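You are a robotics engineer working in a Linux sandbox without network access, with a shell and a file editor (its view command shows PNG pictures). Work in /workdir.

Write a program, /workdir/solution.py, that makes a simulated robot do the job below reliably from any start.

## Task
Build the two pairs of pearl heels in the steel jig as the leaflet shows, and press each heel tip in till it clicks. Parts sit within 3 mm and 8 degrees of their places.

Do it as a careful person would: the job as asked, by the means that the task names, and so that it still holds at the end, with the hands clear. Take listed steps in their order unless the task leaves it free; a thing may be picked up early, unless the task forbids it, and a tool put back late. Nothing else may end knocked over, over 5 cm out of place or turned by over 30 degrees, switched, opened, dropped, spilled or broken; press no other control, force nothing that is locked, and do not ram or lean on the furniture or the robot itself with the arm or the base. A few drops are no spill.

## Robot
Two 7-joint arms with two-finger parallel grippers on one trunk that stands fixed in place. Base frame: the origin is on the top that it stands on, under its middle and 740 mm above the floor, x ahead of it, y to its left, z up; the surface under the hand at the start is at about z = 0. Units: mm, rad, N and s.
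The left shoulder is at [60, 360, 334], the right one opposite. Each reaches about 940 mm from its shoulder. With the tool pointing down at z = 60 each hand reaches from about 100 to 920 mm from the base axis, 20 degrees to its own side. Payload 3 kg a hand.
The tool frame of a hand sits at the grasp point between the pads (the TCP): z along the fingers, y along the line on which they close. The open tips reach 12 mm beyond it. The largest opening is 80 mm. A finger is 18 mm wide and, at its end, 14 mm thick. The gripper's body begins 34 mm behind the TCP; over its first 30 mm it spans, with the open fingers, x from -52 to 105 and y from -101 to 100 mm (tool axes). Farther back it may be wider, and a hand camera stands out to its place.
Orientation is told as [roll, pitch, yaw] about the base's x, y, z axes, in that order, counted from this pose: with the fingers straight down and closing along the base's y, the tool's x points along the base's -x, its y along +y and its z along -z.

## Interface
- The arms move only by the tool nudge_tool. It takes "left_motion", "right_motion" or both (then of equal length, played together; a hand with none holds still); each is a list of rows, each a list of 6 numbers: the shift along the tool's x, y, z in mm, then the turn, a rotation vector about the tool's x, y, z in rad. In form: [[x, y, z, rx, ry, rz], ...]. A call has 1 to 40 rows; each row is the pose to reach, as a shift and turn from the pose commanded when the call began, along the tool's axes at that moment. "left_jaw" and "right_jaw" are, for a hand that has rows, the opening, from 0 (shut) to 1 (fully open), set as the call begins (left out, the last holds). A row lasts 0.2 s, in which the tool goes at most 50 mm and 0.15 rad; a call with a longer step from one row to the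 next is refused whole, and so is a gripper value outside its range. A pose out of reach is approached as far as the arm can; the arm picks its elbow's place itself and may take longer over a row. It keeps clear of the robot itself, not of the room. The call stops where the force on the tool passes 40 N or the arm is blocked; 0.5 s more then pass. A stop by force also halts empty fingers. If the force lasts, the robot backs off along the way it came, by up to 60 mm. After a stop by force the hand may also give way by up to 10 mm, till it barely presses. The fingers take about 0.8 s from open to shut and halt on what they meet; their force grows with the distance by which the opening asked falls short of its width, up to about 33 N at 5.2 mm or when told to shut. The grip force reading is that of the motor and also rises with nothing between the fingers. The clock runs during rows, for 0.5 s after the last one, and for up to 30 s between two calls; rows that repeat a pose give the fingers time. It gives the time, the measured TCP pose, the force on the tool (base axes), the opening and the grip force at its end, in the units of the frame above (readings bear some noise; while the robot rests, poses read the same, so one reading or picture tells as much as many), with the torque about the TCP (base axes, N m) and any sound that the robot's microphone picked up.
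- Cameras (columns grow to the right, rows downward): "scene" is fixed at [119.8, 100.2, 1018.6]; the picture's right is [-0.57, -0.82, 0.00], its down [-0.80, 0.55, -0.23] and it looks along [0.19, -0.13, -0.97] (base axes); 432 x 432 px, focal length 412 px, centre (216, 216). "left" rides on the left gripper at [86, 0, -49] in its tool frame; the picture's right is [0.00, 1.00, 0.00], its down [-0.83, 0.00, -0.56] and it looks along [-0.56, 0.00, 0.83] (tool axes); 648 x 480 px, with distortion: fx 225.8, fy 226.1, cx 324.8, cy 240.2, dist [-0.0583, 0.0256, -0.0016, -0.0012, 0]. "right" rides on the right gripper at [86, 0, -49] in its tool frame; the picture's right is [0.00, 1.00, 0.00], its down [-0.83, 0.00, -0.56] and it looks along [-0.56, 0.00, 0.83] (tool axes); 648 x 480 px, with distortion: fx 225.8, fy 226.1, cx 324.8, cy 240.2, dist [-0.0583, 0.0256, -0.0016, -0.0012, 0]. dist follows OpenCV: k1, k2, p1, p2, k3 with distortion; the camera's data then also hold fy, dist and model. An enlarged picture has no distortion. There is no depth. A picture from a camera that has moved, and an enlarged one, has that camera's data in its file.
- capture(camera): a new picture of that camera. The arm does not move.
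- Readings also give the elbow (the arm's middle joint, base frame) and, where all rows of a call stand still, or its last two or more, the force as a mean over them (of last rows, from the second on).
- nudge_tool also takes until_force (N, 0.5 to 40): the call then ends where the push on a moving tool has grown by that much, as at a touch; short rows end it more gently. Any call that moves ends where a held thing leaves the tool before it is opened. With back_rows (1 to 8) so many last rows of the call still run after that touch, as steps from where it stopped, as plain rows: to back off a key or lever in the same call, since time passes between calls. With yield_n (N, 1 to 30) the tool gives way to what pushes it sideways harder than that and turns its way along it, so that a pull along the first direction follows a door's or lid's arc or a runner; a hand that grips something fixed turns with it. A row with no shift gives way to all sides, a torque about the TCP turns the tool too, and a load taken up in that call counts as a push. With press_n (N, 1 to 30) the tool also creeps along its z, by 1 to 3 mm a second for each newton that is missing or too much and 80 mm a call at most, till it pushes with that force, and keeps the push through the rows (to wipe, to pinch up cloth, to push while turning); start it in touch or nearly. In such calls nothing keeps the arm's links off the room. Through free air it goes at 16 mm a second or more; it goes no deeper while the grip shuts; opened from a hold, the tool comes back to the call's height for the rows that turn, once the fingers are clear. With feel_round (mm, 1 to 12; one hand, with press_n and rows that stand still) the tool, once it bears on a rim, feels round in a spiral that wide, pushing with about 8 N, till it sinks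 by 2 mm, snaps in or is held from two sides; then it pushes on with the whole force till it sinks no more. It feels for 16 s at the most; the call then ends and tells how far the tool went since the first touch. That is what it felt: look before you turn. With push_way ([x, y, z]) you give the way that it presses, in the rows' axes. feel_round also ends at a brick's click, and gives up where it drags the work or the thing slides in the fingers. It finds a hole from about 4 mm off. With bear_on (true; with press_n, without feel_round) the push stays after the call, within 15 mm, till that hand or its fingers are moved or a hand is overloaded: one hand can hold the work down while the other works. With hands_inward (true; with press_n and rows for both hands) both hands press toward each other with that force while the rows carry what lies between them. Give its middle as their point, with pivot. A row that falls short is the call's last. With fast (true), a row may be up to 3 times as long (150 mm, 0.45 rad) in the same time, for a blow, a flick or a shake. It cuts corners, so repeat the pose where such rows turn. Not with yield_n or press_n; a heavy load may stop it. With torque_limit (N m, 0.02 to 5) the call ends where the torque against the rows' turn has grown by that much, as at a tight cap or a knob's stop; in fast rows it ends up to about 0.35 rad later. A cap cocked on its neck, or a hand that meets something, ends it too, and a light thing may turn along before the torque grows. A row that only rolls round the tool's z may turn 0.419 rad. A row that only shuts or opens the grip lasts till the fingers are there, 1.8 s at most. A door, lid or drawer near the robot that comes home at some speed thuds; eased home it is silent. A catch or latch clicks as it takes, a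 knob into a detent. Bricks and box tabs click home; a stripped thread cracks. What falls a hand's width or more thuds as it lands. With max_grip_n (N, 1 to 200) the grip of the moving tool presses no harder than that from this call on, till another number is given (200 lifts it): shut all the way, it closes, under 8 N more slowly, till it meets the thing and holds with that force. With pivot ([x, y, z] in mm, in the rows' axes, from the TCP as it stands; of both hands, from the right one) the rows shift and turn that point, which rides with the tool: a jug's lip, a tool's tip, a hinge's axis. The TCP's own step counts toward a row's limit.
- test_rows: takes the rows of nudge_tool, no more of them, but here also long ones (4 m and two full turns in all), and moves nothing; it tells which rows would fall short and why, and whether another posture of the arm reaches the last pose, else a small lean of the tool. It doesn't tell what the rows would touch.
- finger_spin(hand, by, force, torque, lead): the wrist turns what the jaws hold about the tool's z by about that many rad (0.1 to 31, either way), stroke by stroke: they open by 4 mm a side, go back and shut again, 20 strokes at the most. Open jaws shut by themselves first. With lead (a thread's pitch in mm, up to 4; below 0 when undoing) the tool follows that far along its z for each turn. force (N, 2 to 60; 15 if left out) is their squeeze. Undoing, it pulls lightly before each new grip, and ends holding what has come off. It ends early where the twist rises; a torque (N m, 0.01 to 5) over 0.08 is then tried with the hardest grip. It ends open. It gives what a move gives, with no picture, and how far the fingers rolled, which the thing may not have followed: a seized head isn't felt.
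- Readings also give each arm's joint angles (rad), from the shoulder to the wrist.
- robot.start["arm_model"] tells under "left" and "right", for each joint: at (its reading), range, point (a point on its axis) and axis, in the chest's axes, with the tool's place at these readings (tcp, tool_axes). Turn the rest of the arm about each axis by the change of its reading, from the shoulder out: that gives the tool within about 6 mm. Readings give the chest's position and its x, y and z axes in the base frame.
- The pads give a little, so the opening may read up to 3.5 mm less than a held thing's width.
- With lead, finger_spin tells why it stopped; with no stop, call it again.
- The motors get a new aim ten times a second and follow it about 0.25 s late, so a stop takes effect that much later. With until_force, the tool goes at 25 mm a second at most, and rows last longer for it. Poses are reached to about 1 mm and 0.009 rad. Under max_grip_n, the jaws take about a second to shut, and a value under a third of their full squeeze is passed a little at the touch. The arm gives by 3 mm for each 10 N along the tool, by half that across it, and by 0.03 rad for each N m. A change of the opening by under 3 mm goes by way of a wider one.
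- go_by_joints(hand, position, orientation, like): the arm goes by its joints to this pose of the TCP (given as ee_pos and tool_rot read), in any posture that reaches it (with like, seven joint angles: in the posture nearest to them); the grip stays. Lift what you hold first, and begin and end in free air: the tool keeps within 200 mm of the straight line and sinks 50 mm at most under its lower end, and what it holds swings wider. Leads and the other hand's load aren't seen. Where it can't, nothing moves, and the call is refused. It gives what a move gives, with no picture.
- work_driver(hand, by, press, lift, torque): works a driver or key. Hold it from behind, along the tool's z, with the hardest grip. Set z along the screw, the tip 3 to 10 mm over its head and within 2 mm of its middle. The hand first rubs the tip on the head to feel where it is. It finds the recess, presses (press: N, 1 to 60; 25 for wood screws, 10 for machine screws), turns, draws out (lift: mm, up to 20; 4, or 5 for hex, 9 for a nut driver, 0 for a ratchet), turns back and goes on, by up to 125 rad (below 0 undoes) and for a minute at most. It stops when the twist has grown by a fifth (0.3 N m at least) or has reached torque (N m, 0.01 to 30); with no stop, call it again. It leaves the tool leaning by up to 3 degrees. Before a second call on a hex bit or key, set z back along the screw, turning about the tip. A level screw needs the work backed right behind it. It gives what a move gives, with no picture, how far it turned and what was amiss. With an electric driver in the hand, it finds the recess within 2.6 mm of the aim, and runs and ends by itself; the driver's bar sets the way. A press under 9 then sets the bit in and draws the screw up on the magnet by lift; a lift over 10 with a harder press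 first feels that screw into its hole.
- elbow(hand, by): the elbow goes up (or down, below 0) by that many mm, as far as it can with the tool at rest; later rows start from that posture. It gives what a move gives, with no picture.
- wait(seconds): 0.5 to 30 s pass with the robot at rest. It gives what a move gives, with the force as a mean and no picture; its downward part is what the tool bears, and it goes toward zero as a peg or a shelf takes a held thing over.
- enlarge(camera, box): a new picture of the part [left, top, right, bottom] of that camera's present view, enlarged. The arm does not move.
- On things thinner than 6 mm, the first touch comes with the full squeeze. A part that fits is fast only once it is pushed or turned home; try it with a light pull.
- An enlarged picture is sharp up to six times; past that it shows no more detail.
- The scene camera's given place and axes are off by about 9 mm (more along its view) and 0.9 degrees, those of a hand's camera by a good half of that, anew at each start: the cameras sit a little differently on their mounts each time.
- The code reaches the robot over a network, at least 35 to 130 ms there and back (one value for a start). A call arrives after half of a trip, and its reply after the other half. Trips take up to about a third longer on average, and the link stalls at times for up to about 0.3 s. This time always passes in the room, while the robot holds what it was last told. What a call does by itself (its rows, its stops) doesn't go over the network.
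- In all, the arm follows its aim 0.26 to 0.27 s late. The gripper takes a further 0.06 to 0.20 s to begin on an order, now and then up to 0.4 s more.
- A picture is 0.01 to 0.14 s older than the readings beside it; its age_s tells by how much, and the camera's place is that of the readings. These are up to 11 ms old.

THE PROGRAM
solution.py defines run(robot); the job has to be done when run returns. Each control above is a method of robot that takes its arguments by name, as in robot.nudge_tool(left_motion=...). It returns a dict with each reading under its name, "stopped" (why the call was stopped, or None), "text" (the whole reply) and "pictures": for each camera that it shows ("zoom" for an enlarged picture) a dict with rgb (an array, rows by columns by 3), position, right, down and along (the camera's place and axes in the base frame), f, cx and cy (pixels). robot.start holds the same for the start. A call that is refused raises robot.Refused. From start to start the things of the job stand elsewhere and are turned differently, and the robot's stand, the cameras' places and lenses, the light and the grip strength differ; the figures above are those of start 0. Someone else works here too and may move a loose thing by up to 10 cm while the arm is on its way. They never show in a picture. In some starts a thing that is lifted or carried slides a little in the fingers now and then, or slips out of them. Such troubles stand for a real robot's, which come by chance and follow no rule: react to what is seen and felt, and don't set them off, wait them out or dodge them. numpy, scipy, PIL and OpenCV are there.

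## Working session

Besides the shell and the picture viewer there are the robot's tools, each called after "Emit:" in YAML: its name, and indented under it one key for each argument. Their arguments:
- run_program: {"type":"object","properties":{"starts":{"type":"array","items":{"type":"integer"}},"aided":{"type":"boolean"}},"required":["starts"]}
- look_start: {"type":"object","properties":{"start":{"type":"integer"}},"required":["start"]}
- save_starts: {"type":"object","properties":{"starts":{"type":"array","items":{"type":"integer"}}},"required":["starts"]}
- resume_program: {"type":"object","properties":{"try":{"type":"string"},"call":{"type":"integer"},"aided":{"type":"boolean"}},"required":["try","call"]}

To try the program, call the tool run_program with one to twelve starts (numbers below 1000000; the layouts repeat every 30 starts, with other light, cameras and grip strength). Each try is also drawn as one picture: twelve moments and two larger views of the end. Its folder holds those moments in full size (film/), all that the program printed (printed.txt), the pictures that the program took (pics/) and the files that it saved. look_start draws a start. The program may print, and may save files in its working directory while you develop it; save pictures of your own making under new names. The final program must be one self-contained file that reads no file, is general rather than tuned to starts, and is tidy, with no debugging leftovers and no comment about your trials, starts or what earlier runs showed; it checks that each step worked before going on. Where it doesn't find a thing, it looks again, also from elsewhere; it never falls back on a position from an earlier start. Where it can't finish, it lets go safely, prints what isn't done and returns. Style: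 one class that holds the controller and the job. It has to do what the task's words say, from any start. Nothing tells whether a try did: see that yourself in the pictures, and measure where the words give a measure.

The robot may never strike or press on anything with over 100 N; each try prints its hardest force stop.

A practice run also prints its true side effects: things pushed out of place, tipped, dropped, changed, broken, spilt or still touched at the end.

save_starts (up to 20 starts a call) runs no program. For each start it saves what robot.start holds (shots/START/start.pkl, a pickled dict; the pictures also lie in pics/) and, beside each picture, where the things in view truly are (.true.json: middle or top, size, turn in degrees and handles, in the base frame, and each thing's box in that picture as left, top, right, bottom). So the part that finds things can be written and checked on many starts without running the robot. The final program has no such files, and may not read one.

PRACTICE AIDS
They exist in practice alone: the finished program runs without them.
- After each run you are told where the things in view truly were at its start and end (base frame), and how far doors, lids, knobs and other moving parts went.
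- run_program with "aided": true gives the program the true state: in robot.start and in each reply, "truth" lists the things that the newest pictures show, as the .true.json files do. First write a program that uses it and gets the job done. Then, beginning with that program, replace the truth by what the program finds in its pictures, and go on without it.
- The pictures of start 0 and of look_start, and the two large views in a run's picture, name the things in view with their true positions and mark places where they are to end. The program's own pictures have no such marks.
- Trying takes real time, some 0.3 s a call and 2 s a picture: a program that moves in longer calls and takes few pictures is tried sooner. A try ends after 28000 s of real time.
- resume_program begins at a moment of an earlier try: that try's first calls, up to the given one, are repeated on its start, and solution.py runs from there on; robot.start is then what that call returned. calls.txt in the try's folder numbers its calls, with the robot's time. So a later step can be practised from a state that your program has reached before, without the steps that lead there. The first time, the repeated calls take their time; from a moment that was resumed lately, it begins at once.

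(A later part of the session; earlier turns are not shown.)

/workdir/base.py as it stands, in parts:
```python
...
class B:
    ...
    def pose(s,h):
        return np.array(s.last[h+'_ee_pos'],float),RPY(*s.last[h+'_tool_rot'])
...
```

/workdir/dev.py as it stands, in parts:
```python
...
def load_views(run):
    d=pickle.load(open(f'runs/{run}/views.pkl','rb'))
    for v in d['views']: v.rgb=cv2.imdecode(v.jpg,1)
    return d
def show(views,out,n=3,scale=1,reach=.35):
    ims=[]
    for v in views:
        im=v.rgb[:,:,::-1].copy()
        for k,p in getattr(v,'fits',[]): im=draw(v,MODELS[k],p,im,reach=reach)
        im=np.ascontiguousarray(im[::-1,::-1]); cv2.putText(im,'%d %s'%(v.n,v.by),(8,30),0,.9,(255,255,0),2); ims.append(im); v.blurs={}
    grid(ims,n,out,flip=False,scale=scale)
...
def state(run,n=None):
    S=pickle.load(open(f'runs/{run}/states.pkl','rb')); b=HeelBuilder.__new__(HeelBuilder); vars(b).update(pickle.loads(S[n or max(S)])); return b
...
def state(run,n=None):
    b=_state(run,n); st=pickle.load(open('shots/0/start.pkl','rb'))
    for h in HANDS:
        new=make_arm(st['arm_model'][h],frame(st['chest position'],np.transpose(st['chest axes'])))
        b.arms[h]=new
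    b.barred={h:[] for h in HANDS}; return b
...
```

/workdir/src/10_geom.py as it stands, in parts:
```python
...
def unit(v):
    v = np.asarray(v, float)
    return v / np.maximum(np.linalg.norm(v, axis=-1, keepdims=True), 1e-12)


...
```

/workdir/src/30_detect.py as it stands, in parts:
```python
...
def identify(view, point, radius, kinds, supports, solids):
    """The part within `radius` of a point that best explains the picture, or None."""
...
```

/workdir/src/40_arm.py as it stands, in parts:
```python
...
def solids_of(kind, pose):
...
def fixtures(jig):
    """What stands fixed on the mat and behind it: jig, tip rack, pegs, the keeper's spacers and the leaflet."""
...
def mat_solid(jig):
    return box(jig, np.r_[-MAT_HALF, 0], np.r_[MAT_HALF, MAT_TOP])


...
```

View /workdir/v/a.png

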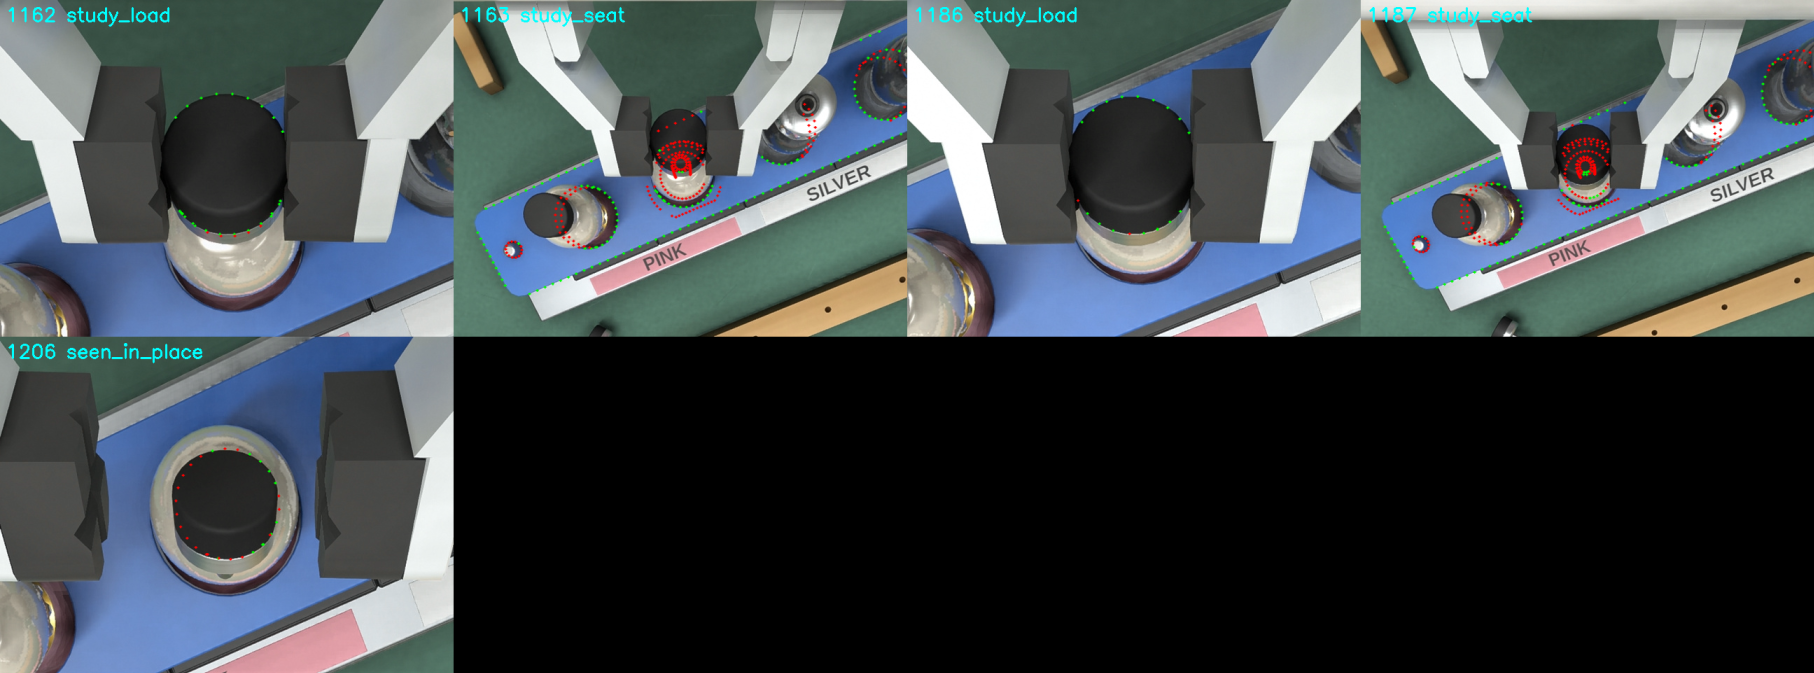

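```bash
cd /workdir && export OMP_NUM_THREADS=1 OPENBLAS_NUM_THREADS=1; grep -n -B24 "take tip black trust 0.67" runs/025_start11/log.txt | cut -c1-170 | tail -25; cat > w/t1.py <<'E'
from dev import *
d=load_views('025_start11'); 
V=[v for v in d['views'] if 1050<=v.n<=1158 and np.linalg.norm(v.point[:2]-(222,-556))<35 and v.by!='scan' or v.n in (1156,1157,1158)]
for v in V: print(v.n,v.by,v.point,unit(v.pose[:3,3]-v.point), [(k,p[:3,3],p[:3,2]) for k,p in getattr(v,'fits',[])])
show(V,'v/a.png',4,.7)
E
./py w/t1.py
```

```text
821-  1076 go r t 1644 [193.3, -557.3, 266.2] [0.009, 0.402, -1.049] F [-0.2, 0.3, -0.1] w 79.7 0.0   
822-  1080 go r t 1651 [256.6, -217.3, 245.3] [-0.023, 0.637, 0.502] F [0.5, 0.0, -1.3] w 79.7 0.0   
823-  1083 go r t 1656 [455.4, -700.4, 265.8] [0.007, 0.401, 0.527] F [0.3, -0.5, 0.6] w 79.7 0.0   
824-  1085 go r t 1659 [213.2, -759.2, 266.4] [0.007, 0.402, -0.531] F [0.2, -0.3, -0.4] w 79.7 0.1   
825-  1088 go r t 1663 [516.9, -476.5, 267.2] [-0.002, 0.379, -0.011] F [-0.3, -0.2, 0.0] w 79.7 0.1   
826-  1089 go r t 1666 [454.5, -26.5, 265.7] [0.005, 0.399, 0.523] F [-0.3, 0.4, -0.5] w 79.7 0.0   
827-  1091 go r t 1668 [186.0, -7.0, 266.1] [0.005, 0.4, 1.046] F [-0.4, 0.1, 0.0] w 79.7 0.1   
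828-  1096 go r t 1677 [394.5, -364.7, 226.1] [0.007, 0.396, 0.531] F [-0.5, 0.7, 0.5] w 79.7 0.0   
829-  1103 go r t 1683 [332.2, -400.5, 214.6] [0.057, 0.548, 0.033] F [-0.6, -0.3, 0.6] w 79.7 0.0   
830-  1107 go r t 1687 [230.7, -359.9, 559.5] [-0.002, 0.005, -0.004] F [-0.2, -0.7, 0.0] w 79.7 0.1   
831-  1108 go l t 1690 [486.0, 56.0, 509.6] [0.103, 0.29, -2.346] F [0.5, 0.0, -1.0] w 79.7 0.1   
832-  1109 go l t 1693 [311.9, -378.5, 277.4] [-0.103, 0.393, 1.508] F [0.3, -0.1, 0.0] w 79.7 0.0   
833-  1113 go l t 1698 [352.0, -454.7, 275.0] [-0.091, 0.447, 2.033] F [-0.6, 0.1, 0.7] w 79.7 0.0   
834-  1116 go l t 1707 [432.4, -256.4, 282.6] [-0.042, 0.314, 0.497] F [0.7, -0.2, -1.0] w 79.7 0.0   
835-  1119 go l t 1711 [240.9, -420.3, 258.7] [0.122, 0.609, 1.124] F [0.5, -0.4, -0.3] w 79.7 0.1   
836-  1122 go l t 1714 [227.8, -269.3, 276.7] [-0.066, 0.424, -0.042] F [-0.3, -1.0, -0.1] w 79.7 0.0   
837-  1126 go l t 1721 [429.1, -90.1, 282.4] [0.061, 0.313, -0.492] F [0.3, -0.4, -0.4] w 79.7 0.1   
838-  1128 go l t 1724 [185.4, -89.8, 282.0] [0.056, 0.314, -0.49] F [-0.5, -0.3, 0.1] w 79.7 0.1   
839-  1133 go l t 1736 [296.4, -343.3, 235.0] [-0.087, 0.445, 2.037] F [0.9, -0.2, -0.1] w 79.7 0.2   
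840-  1136 go l t 1742 [485.5, 79.9, 496.2] [0.213, 0.056, -2.035] F [0.5, -0.4, -0.2] w 79.7 0.0   
841-  1137 go l t 1745 [230.4, 360.0, 559.0] [-0.002, 0.009, 0.002] F [1.2, -0.1, 0.2] w 79.7 0.1   
842-  1138 go r t 1747 [222.3, -556.5, 142.7] [0.0, 0.527, -0.803] F [0.1, -0.4, 0.3] w 79.7 0.1   
843-  1145 nu r t 1753 [222.6, -556.5, 142.9] [0.0, 0.525, -0.789] F [-0.4, 1.0, 0.6] w 79.7 0.0   
844-  1147 nu r t 1757 [221.8, -556.9, 78.1] [0.0, 0.525, -0.789] F [0.6, 0.2, 0.3] w 32.0 0.2 {'until_force': 10, 'right_jaw': 0.4}  
845:take tip black trust 0.67 sup 0.52 [ 221.64 -556.68   26.37] [-0.19  0.31  2.3 ] [-0.1   0.11  0.99] cost 4.03 True
1067 examine [ 231.64 -576.78   15.  ] [0.27 0.37 0.89] []
1078 examine [ 230.14 -578.5    15.  ] [-0.2   0.2   0.96] []
1087 examine [ 231.   -576.89   15.  ] [-0.19 -0.41  0.89] []
1111 examine [ 231.9  -564.33   15.  ] [0.19 0.35 0.92] []
1121 examine [ 233.71 -576.59   15.  ] [-0.03  0.33  0.94] []
1141 examine [ 228.84 -579.04   15.  ] [-0.18  0.24  0.95] []
1143 examine [ 222.14 -556.23   26.37] [-0.17  0.15  0.97] [('tip', array([ 221.45, -556.37,   28.67]), array([-0.1 ,  0.11,  0.99]))]
1148 take [ 221.64 -556.68   26.37] [-0.24  0.21  0.95] [('tip', array([ 221.45, -556.37,   28.67]), array([-0.1 ,  0.11,  0.99]))]
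1157 study_load [ 351.01 -367.3   127.26] [-0.3   0.05  0.95] [('tip', array([ 351.53, -367.35,  125.38]), array([-0.06,  0.02,  1.  ]))]
```

View /workdir/v/a.png

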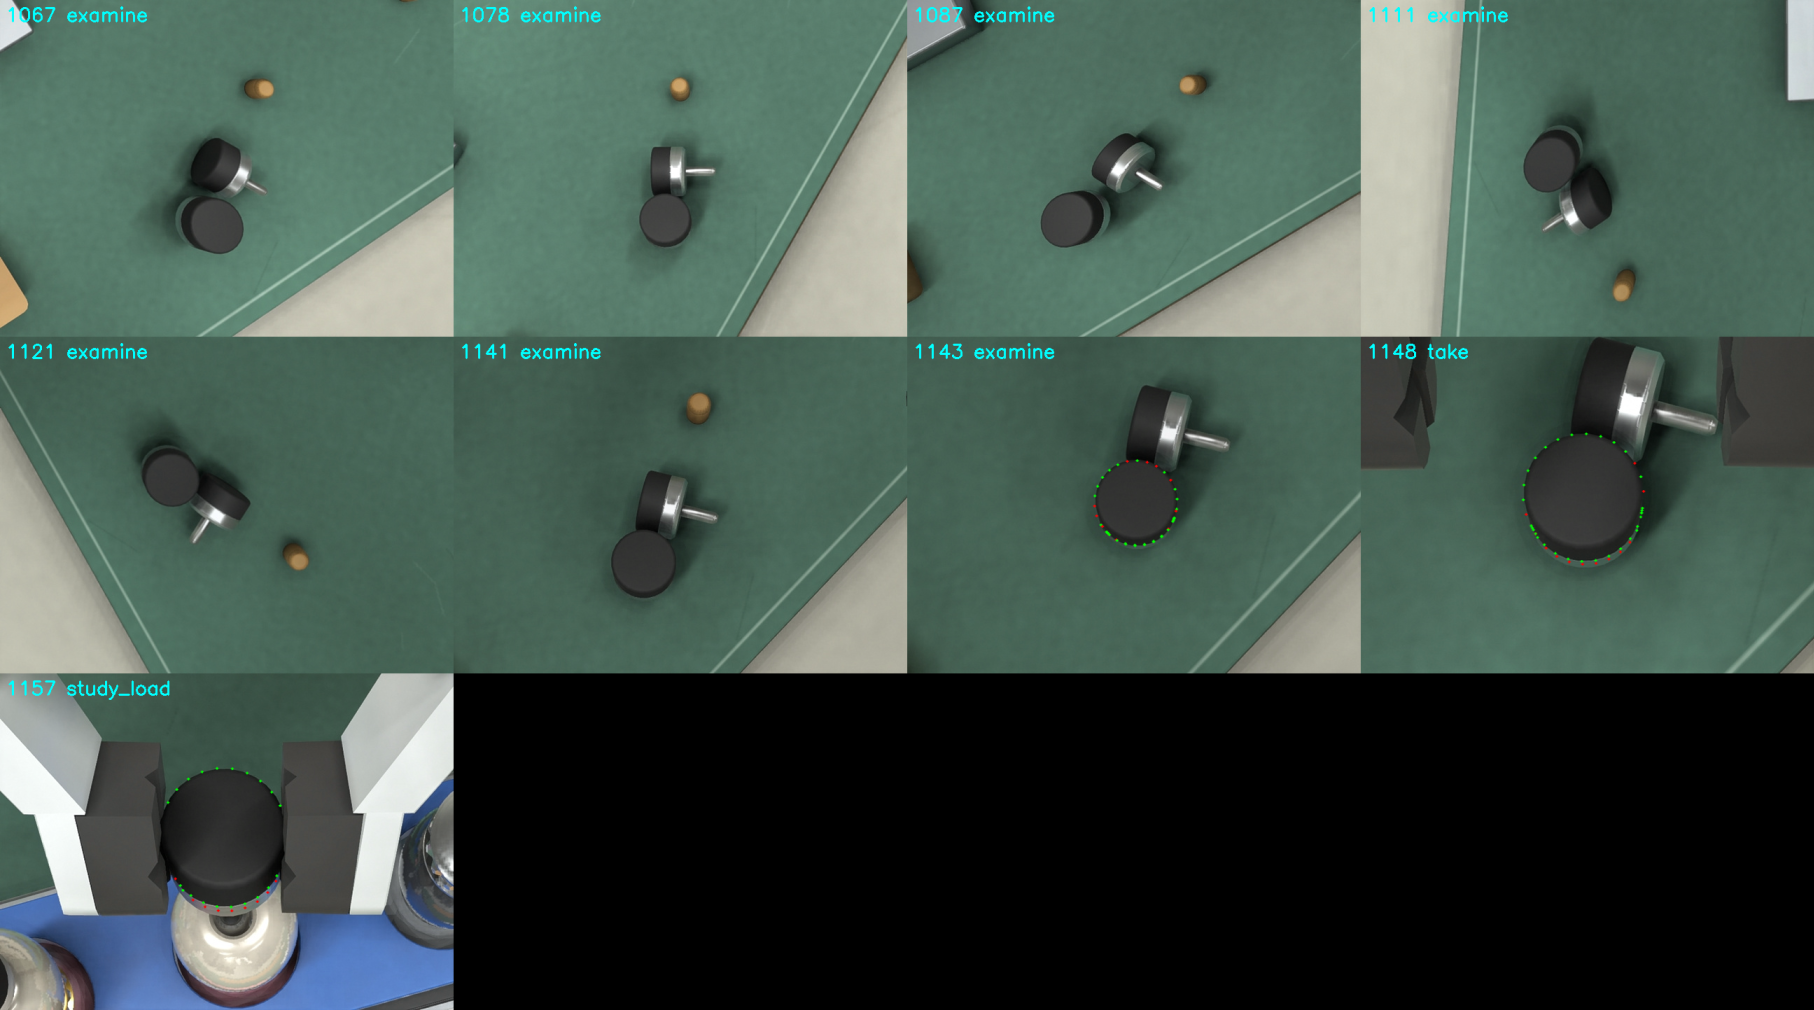

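```bash
cd /workdir && for f in runs/01[79]*/log.txt runs/02*/log.txt; do awk -v f=$f '/CHECKPOINT.*taken/{since=0} /^DROP/{drop=1} /^  /{since++; prev2=prev; prev=$0} /has slipped/{ if(!drop) print substr(f,6,12), $3, "moves since taken", since, "|", substr(prev2,1,52), "|", substr(prev,1,135); drop=0}' $f; done; grep -h "^load" runs/02[34]*/log.txt | awk '{print $2}' | sort | uniq -c; sed -n 1,116p src/25_models.py
```

```text
017_start2/l block moves since taken 21 |   159 nu r t 274 [183.8, -45.1, 58.2] [0.0, 0.525, 0 |   160 nu r t 277 [183.7, -45.1, 168.1] [0.0, 0.525, 0.63] F [0.0, 0.1, 0.7] w 0.0 24.5  stopped in row 10 (right hand): the held thing 
017_start8/l block moves since taken 21 |   187 nu r t 313 [256.5, 160.8, 57.4] [0.0, -0.524,  |   188 nu r t 316 [255.8, 160.7, 156.9] [-0.002, -0.524, 2.96] F [0.4, 0.2, -0.3] w 0.0 21.5  stopped in row 10 (right hand): the held t
019_start11/ block moves since taken 46 |   107 nu l t 178 [453.1, -127.3, 57.7] [-0.002, 0.00 |   108 nu l t 181 [453.4, -126.1, 167.7] [-0.002, 0.002, -2.899] F [-1.0, -0.3, 0.1] w 0.0 18.2  stopped in row 10 (left hand): the held
019_start12/ block moves since taken 20 |   185 nu r t 290 [315.6, 226.5, 59.0] [0.0, 0.002, 0 |   186 nu r t 293 [315.6, 225.3, 170.1] [0.0, 0.002, 0.843] F [0.1, -0.8, 0.0] w 0.0 29.1  stopped in row 10 (right hand): the held thin
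019_start12/ block moves since taken 110 |   392 nu l t 699 [350.1, -396.1, 56.6] [0.0, -0.26,  |   393 nu l t 702 [348.3, -396.8, 153.3] [0.002, -0.262, -1.436] F [-0.6, 0.3, 0.3] w 0.1 28.1  stopped in row 10 (left hand): the held 
019_start16/ block moves since taken 1 |   182 nu r t 331 [121.3, -499.7, 152.4] [0.485, 0.61 |   183 go r t 334 [295.5, -436.4, 191.0] [0.284, 0.705, -0.325] F [-0.7, -0.6, -0.1] w 0.0 21.0  stopped (right hand): the held thing le
019_start4/l keeper moves since taken 37 |   427 nu l t 731 [445.1, 105.3, 31.1] [0.058, -0.002 |   428 nu l t 734 [438.1, 106.3, 143.3] [0.059, -0.003, -1.573] F [0.0, -0.9, 0.4] w 0.1 15.6  stopped in row 10 (left hand): the held t
023_start4/l ring moves since taken 24 |   508 nu l t 880 [259.4, -144.9, 21.2] [0.0, 0.0, -1 |   509 nu l t 882 [260.0, -145.8, 122.2] [0.002, -0.002, -1.326] F [0.9, 0.2, 0.9] w 0.0 16.2  stopped in row 10 (left hand): the held t
024_start7/l ring moves since taken 3 |   384 go r t 667 [440.9, -85.6, 269.1] [0.0, -0.005, |   385 go r t 669 [349.8, 91.3, 123.4] [0.0, 0.009, 1.864] F [0.2, 0.0, 1.0] w 0.2 17.5  stopped (right hand): the held thing left the t
024_start8/l block moves since taken 36 |   94 nu r t 183 [454.9, 108.3, 58.5] [-0.003, 0.002, |   95 nu r t 186 [454.6, 108.0, 163.9] [-0.004, 0.002, 0.808] F [0.1, -0.8, 0.8] w 0.0 24.4  stopped in row 10 (right hand): the held th
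025_start11/ block moves since taken 37 |   92 nu r t 142 [328.2, -593.7, 58.2] [0.003, 0.262, |   93 nu r t 145 [327.8, -593.8, 167.9] [0.003, 0.262, -1.723] F [0.7, 0.7, -1.3] w 0.0 18.8  stopped in row 10 (right hand): the held t
025_start11/ tip moves since taken 1 |   1061 nu r t 1620 [161.0, -606.7, 134.2] [0.002, 0. |   1062 go r t 1622 [335.2, -438.3, 134.4] [-0.002, 0.525, -0.204] F [-0.4, -0.1, 1.4] w 0.1 19.1  stopped (right hand): the held thing 
025_start14/ block moves since taken 1 |   215 nu r t 351 [352.1, 342.9, 166.7] [0.002, 0.002 |   216 go r t 355 [356.5, 269.0, 164.4] [-0.012, -0.002, 1.681] F [1.1, 0.8, -0.5] w 0.0 20.6  stopped (right hand): the held thing left
025_start14/ block moves since taken 24 |   373 nu r t 592 [352.6, 344.1, 56.9] [-0.002, 0.0,  |   374 nu r t 595 [352.5, 344.5, 134.4] [0.0, -0.002, 0.127] F [-0.5, 0.3, 0.3] w 0.3 20.1  stopped in row 10 (right hand): the held thi
    109 block
     26 keeper
    104 pearl
    105 ring
    104 tip


def straight(start, end, count):
    """Points along a line; the material lies to its left."""
    start, end = np.array(start, float), np.array(end, float)
    way = unit(end - start)
    points = start + (end - start) * ((np.arange(count) + 0.5) / count)[:, None]
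    return points, np.tile([way[1], -way[0]], (count, 1)), np.full(count, np.linalg.norm(end - start) / count)


def hollow(y, radius, count, span=np.pi):
    """Points round a hole on the y axis."""
    azimuth = span * (2 * (np.arange(count) + 0.5) / count - 1)
    around = np.c_[np.cos(azimuth), np.sin(azimuth)]
    return (0, y) + radius * around, -around, np.full(count, 2 * span * radius / count)


def level_edges(*edges):
    """A model out of (outline, z, rise of the two faces' normals, crease, polarity)."""
    table = np.vstack([np.c_[points, np.full(len(points), z), outward, 0 * length, length, np.tile(rest, (len(points), 1))]
                       for (points, outward, length), z, *rest in edges])

    def contour(eye):
        low, high, crease, polarity = table[:, 7:].T
        return edge_points(eye, table[:, :3], table[:, 3:6], low, high, 0 * low, crease > 0) + (polarity, table[:, 6])
    return contour


def jig_model(pockets=POCKET_YS):
    walls = [straight((-30, 116), (-30, -116), 60), straight((30, -116), (30, 116), 60),
             straight((-28, -116), (28, -116), 14), straight((28, 116), (-28, 116), 14)]
    for y in pockets:
        walls += [hollow(y, POCKET_RADIUS, 40, 2.35), straight((-POCKET_FLAT, y - 10), (-POCKET_FLAT, y + 10), 8)]
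    label = [straight((-44.2, 108), (-44.2, 8), 24), straight((-32, 8), (-32, 108), 24),
             straight((-44, 8), (-33, 8), 5), straight((-33, 108), (-44, 108), 5)]
    return level_edges(*[(wall, POCKET_RIM, 0, 90, 0, 1) for wall in walls],
                       *[(wall, POCKET_FLOOR, -1, 1, 1, -1) for wall in walls],
                       *[(side, POCKET_FLOOR - 0.4, 89, 91, 1, 0) for side in label])


def keeper_model():
    x, y, z = KEEPER_HALF
    sides = [straight((-x, y - 8), (-x, 8 - y), 56), straight((x, 8 - y), (x, y - 8), 56),
             straight((8 - x, -y), (x - 8, -y), 10), straight((x - 8, y), (8 - x, y), 10)]
    holes = [hollow(at, 17.1, 32) for at in POCKET_YS]
    eyes = [hollow(at, 4.5, 14) for at in (POST_Y, -POST_Y)]
    return level_edges(*[(edge, z, 0, 90, 1, 0) for edge in sides + holes + eyes],
                       *[(edge, -z, -90, 0, 0, 0) for edge in sides + holes])


MODELS = {kind: partial(part_contour, shape) for kind, shape in SHAPES.items()}
MODELS.update(keeper=keeper_model(), jig=jig_model())


def model_above(kind, height):
    """The model of what shows of a thing over that height."""
    def contour(eye):
        points, across, seen, polarity, length = MODELS[kind](eye)
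        return points, across, seen & (points[..., 2] > height), polarity, length
    return contour


def held_near(target, shift, lean, spin=0.0, side=None):
    """A prior for fit(): the pose lies within `shift` mm, `lean` and `spin` rad of a target.

    These count along the target's axes, or with its y axis turned toward `side`.
    """
    weights = 1 / np.r_[np.broadcast_to(shift, 3), np.broadcast_to(lean, 2), spin or np.inf]
    axes = (target if side is None else spun_toward(target, side))[:3, :3].T

    def equations(poses):
        rows = np.zeros((len(poses), 6, 6))
        rows[:, :3, :3], rows[:, 3:, 3:] = axes, axes
        twist = turn_vector(target[:3, :3] @ np.swapaxes(poses[:, :3, :3], 1, 2)) if spin else np.cross(poses[:, :3, 2], axes[2])
        gap = np.c_[(target[:3, 3] - poses[:, :3, 3]) @ axes.T, twist @ axes.T]
        return rows * weights[:, None], gap * weights
    return equations


def calibrate(views, mount, jig, reaches):
    """The camera's true mount on the tool and the jig's pose, from pictures of the jig taken from several sides."""
    for reach in reaches:
        rows, offset, clarity = [], [], []
        for view in views:
            view.pose = view.tool @ mount
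            found = measure(view, MODELS['jig'], jig[None], reach)
            points, across = carry(inverse(view.pose), found.points), found.across @ view.pose[:3, :3]
            rows.append(np.c_[-across, -np.cross(points, across),
                              found.across, np.cross(found.points - jig[:3, 3], found.across)])
            offset.append(found.offset)
            clarity.append(found.clarity)
        rows, offset, clarity = np.vstack(rows), np.concatenate(offset), np.concatenate(clarity)
        stiffness = np.array([0.2, 0.2, 0.2, 1e4, 1e4, 1e4, 0.01, 0.01, 300, 3e7, 3e7, 100]) * max(1, reach) ** 2
        wanted = np.r_[np.zeros(8), -jig[2, 3], np.cross(jig[:3, 2], UP)[:2], 0]
        miss = offset
        for spread in (0.6, 0.4, 0.3, 0.3):
            weight = clarity / (1 + (miss / (spread * reach)) ** 2) ** 2
            step = np.linalg.solve(rows.T @ (rows * weight[:, None]) + np.diag(stiffness),
                                   rows.T @ (weight * offset) + stiffness * wanted)
            miss = offset - rows @ step
        mount = mount @ frame(step[:3], turn(step[3:6]))
        jig = frame(jig[:3, 3] + step[6:9], turn(step[9:]) @ jig[:3, :3])
    for view in views:
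        view.pose = view.tool @ mount
    return mount, jig, np.mean((clarity > 0.4) & (abs(miss) < 0.3))


def top_view(view, corner, size, pixel, height):
    """The picture laid onto a level plane (rows along x, columns along y), and where it has content."""
    x, y = np.meshgrid(*(start + np.arange(0, length, pixel) for start, length in zip(corner, size)), indexing='ij')
    points = np.stack([x, y, np.full_like(x, height)], -1)
    scale = view.f / np.linalg.norm(view.pose[:3, 3] - points.mean((0, 1)))
    image = cv2.GaussianBlur(view.rgb.astype(np.float32), (0, 0), max(0.4 * pixel * scale, 0.3))
    return sample(image, project(view, points)), unhidden(view, points.reshape(-1, 3)).reshape(x.shape)
```

```bash
cd /workdir && export OMP_NUM_THREADS=1 OPENBLAS_NUM_THREADS=1; cat > w/t1.py <<'E'
from dev import *
V=[]
for r,a,z,n in (('025_start5',232,250,259),('025_start14',100,160,169)):
    d=load_views(r); b=state(r,n)
    base,nest,rack=fixtures(b.jig)[:3]; sup=[mat_solid(b.jig),base,nest,rack]
    fixed=fixtures(b.jig)+[s for t in b.things if t.placed or t.kind=='keeper' for s in solids_of(t.kind,t.pose)]
    for v in d['views']:
        if a<=v.n<=z and v.by=='examine' and abs(v.point[0]-b.jig[0,3])<20 and abs(v.point[1]-b.jig[1,3])<160:
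            f=identify(v,v.point,np.hypot(base.half[0],26),('block',),sup,fixed)
            v.fits=[('block',f.pose)] if f else []; V.append(v)
            print(r,v.n,v.point,f and (f.pose[:3,3],f.pose[:3,2],round(f.share,2),round(f.trust,2),round(f.merit)))
show(V[:12],'v/a.png',4,.7)
E
./py w/t1.py; sed -n 138,161p src/25_models.py; grep -n "def fixtures" -A62 src/40_arm.py
```

```text
025_start14 146 [345.16 -25.68  27.8 ] None
025_start14 147 [345.38  26.32  30.2 ] (array([308.86,  52.05,  41.49]), array([ 0.99, -0.  , -0.14]), np.float64(0.52), np.float64(0.55), 46)
025_start14 148 [345.59  78.32  30.2 ] (array([350.55,  75.82,  22.01]), array([0., 0., 1.]), np.float64(0.3), np.float64(0.33), 29)
025_start14 149 [345.8  130.32  30.2 ] (array([309.31, 156.2 ,  41.91]), array([ 0.99, -0.  , -0.14]), np.float64(0.52), np.float64(0.53), 47)
        match = sum(cv2.matchTemplate(layer + noise, pattern.astype(np.float32), cv2.TM_CCOEFF_NORMED)
                    for layer, pattern in zip(layers, patterns)) / 2
        if match.max() > best[0]:
            cell = np.array(np.unravel_index(match.argmax(), match.shape))
            best = (match.max(), frame(np.r_[corner + cell * pixel + (70, 174), 0], turn(UP * yaw)))
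    return best


def locate_jig(view):
    """Where the jig seems to be in one picture of a hand's camera, or None."""
    rough = spot_jig(view)[1]
    starts = [rough @ frame((0, y, z)) for y in (-3, 0, 3) for z in (-8, 0, 8)]
    level = held_near(rough, 50, 0.01)
    poses, _, share = fit([view], MODELS['jig'], starts, (6, 4, 3, 2, 1.2, 0.8), level)
    return poses[share.argmax()] if share.max() > 0.45 else None


def rough_calibration(views, seen_at, mount):
    """The shift of the camera's mount and the jig's pose that best explain where it seemed to be."""
    rows = np.vstack([np.c_[-view.tool[:3, :3], np.eye(3)] for view in views] + [np.diag([0.02] * 3 + [0, 0, 1])])
    wanted = np.concatenate([pose[:3, 3] for pose in seen_at] + [np.zeros(6)])
    solution = np.linalg.lstsq(rows, wanted, rcond=None)[0]
    yaw = np.mean([np.arctan2(pose[1, 0], pose[0, 0]) for pose in seen_at])
    return shifted(mount, solution[:3]), frame(solution[3:], turn(UP * yaw))
187:def fixtures(jig):
188-    """What stands fixed on the mat and behind it: jig, tip rack, pegs, the keeper's spacers and the leaflet."""
189-    leaflet = jig @ frame((170, -14, 0), turn((0, 0.35, 0)))
190-    solids = [box(jig, (-46, -150, 0), (36, 150, POCKET_FLOOR)), box(jig, (-30, -116, 0), (30, 116, POCKET_RIM)),
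191-              box(jig, (-122, -95, 0), (-98, 95, 21)), box(leaflet, (0, -218, 0), (12, 218, 285))]
192-    for y in (POST_Y, -POST_Y):
193-        solids += [cylinder(jig @ frame((0, y, 0)), 8, 0, POST_SHOULDER), cylinder(jig @ frame((0, y, 0)), 4, 0, POST_TOP),
194-                   box(jig, (95, np.sign(y) * 112 - 5, 0), (135, np.sign(y) * 112 + 5, SPACER_TOP))]
195-    return solids + [cylinder(jig @ frame((-105, y, 0)), 3.2, 0, 17) for y in (-280, -210, 210, 280)]
196-
197-
198-def robot_feet(arms):
199-    return [cylinder(np.eye(4), 52, 0, 20), cylinder(np.eye(4), 42, 0, 400)] + [
200-        solid for arm in arms for solid in (cylinder(frame(arm.base), 73, 0, 30), cylinder(frame(arm.base), 60, 0, 200),
201-                                            box(frame(arm.base), (-150, -95, 0), (20, 95, 20)))]
202-
203-
204-def mat_solid(jig):
205-    return box(jig, np.r_[-MAT_HALF, 0], np.r_[MAT_HALF, MAT_TOP])
206-
207-
208-def surroundings(jig):
209-    """The back of the leaflet, the wall and the bench beside the mat."""
210-    return [box(jig, (262, -232, 0), (370, 204, 262)),
211-            box(jig, (370, -1500, 0), (900, 1500, 1500)), box(jig, (30, 540, 0), (400, 1500, 230)),
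212-            box(jig, (-400, 500, 0), (400, 1500, 15))]
213-
214-
215-def line_of_poses(start, goal, stride):
216-    """Poses along a straight move, the start left out."""
217-    shift, spin = goal[:3, 3] - start[:3, 3], turn_vector(goal[:3, :3] @ start[:3, :3].T)
218-    count = int(np.ceil(max(np.linalg.norm(shift) / stride, np.linalg.norm(spin) / 0.1, 1)))
219-    shares = np.arange(1, count + 1)[:, None] / count
220-    return frame(start[:3, 3] + shares * shift, turn(shares * spin) @ start[:3, :3])
221-
222-
223-def joint_line(arm, start, goal):
224-    """Postures along a straight move of the joints, some 20 mm apart at the hand."""
225-    places = tool_pose(arm, np.linspace(start, goal, 7))[:, :3, 3]
226-    length = np.linalg.norm(np.diff(places, axis=0), axis=1).sum() + 110 * abs(goal - start)[4:].sum()
227-    return np.linspace(start, goal, int(length / 20) + 3)
228-
229-
230-def short_legs(arm, start, goal):
231-    """A straight move of the joints, cut up so that the tool keeps near a straight line in each leg."""
232-    places = tool_pose(arm, np.linspace(start, goal, 9))[:, :3, 3]
233-    bow = np.linalg.norm(places - np.linspace(places[0], places[-1], 9), axis=1).max()
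234-    if bow < 130 and places[:, 2].min() > min(places[0, 2], places[-1, 2]) - 30:
235-        return [goal]
236-    return short_legs(arm, start, (start + goal) / 2) + short_legs(arm, (start + goal) / 2, goal)
237-
238-
239-def via_postures(arm, start, goal):
240-    """Raised, drawn back, opened and swung ahead variants of the postures between two."""
241-    vias = []
242-    for between in np.linspace(start, goal, 5):
243-        for back, unfold, ahead in ((0.15, 0, 0), (0.35, 0, 0), (0.7, 0, 0), (0.5, -0.4, 0), (0, 0.3, 0), (0.2, 0.3, 0),
244-                                    (0.3, 0.8, 0), (0.9, 0.3, 0), (0, 0, 0.25), (0.25, 0, 0.25), (0.6, 0, 0.6)):
245-            raised = between - np.array([ahead * np.sign(between[0] + between[2]), back, 0, unfold, 0, -back - unfold, 0])
246-            level = np.array([raised[0] + raised[2], raised[1], 0, raised[3], 0, np.pi - raised[1] - raised[3], raised[6]])
247-            vias += [raised, level]
248-    return np.clip(vias, arm.low + 0.15, arm.high - 0.15)
249-
```

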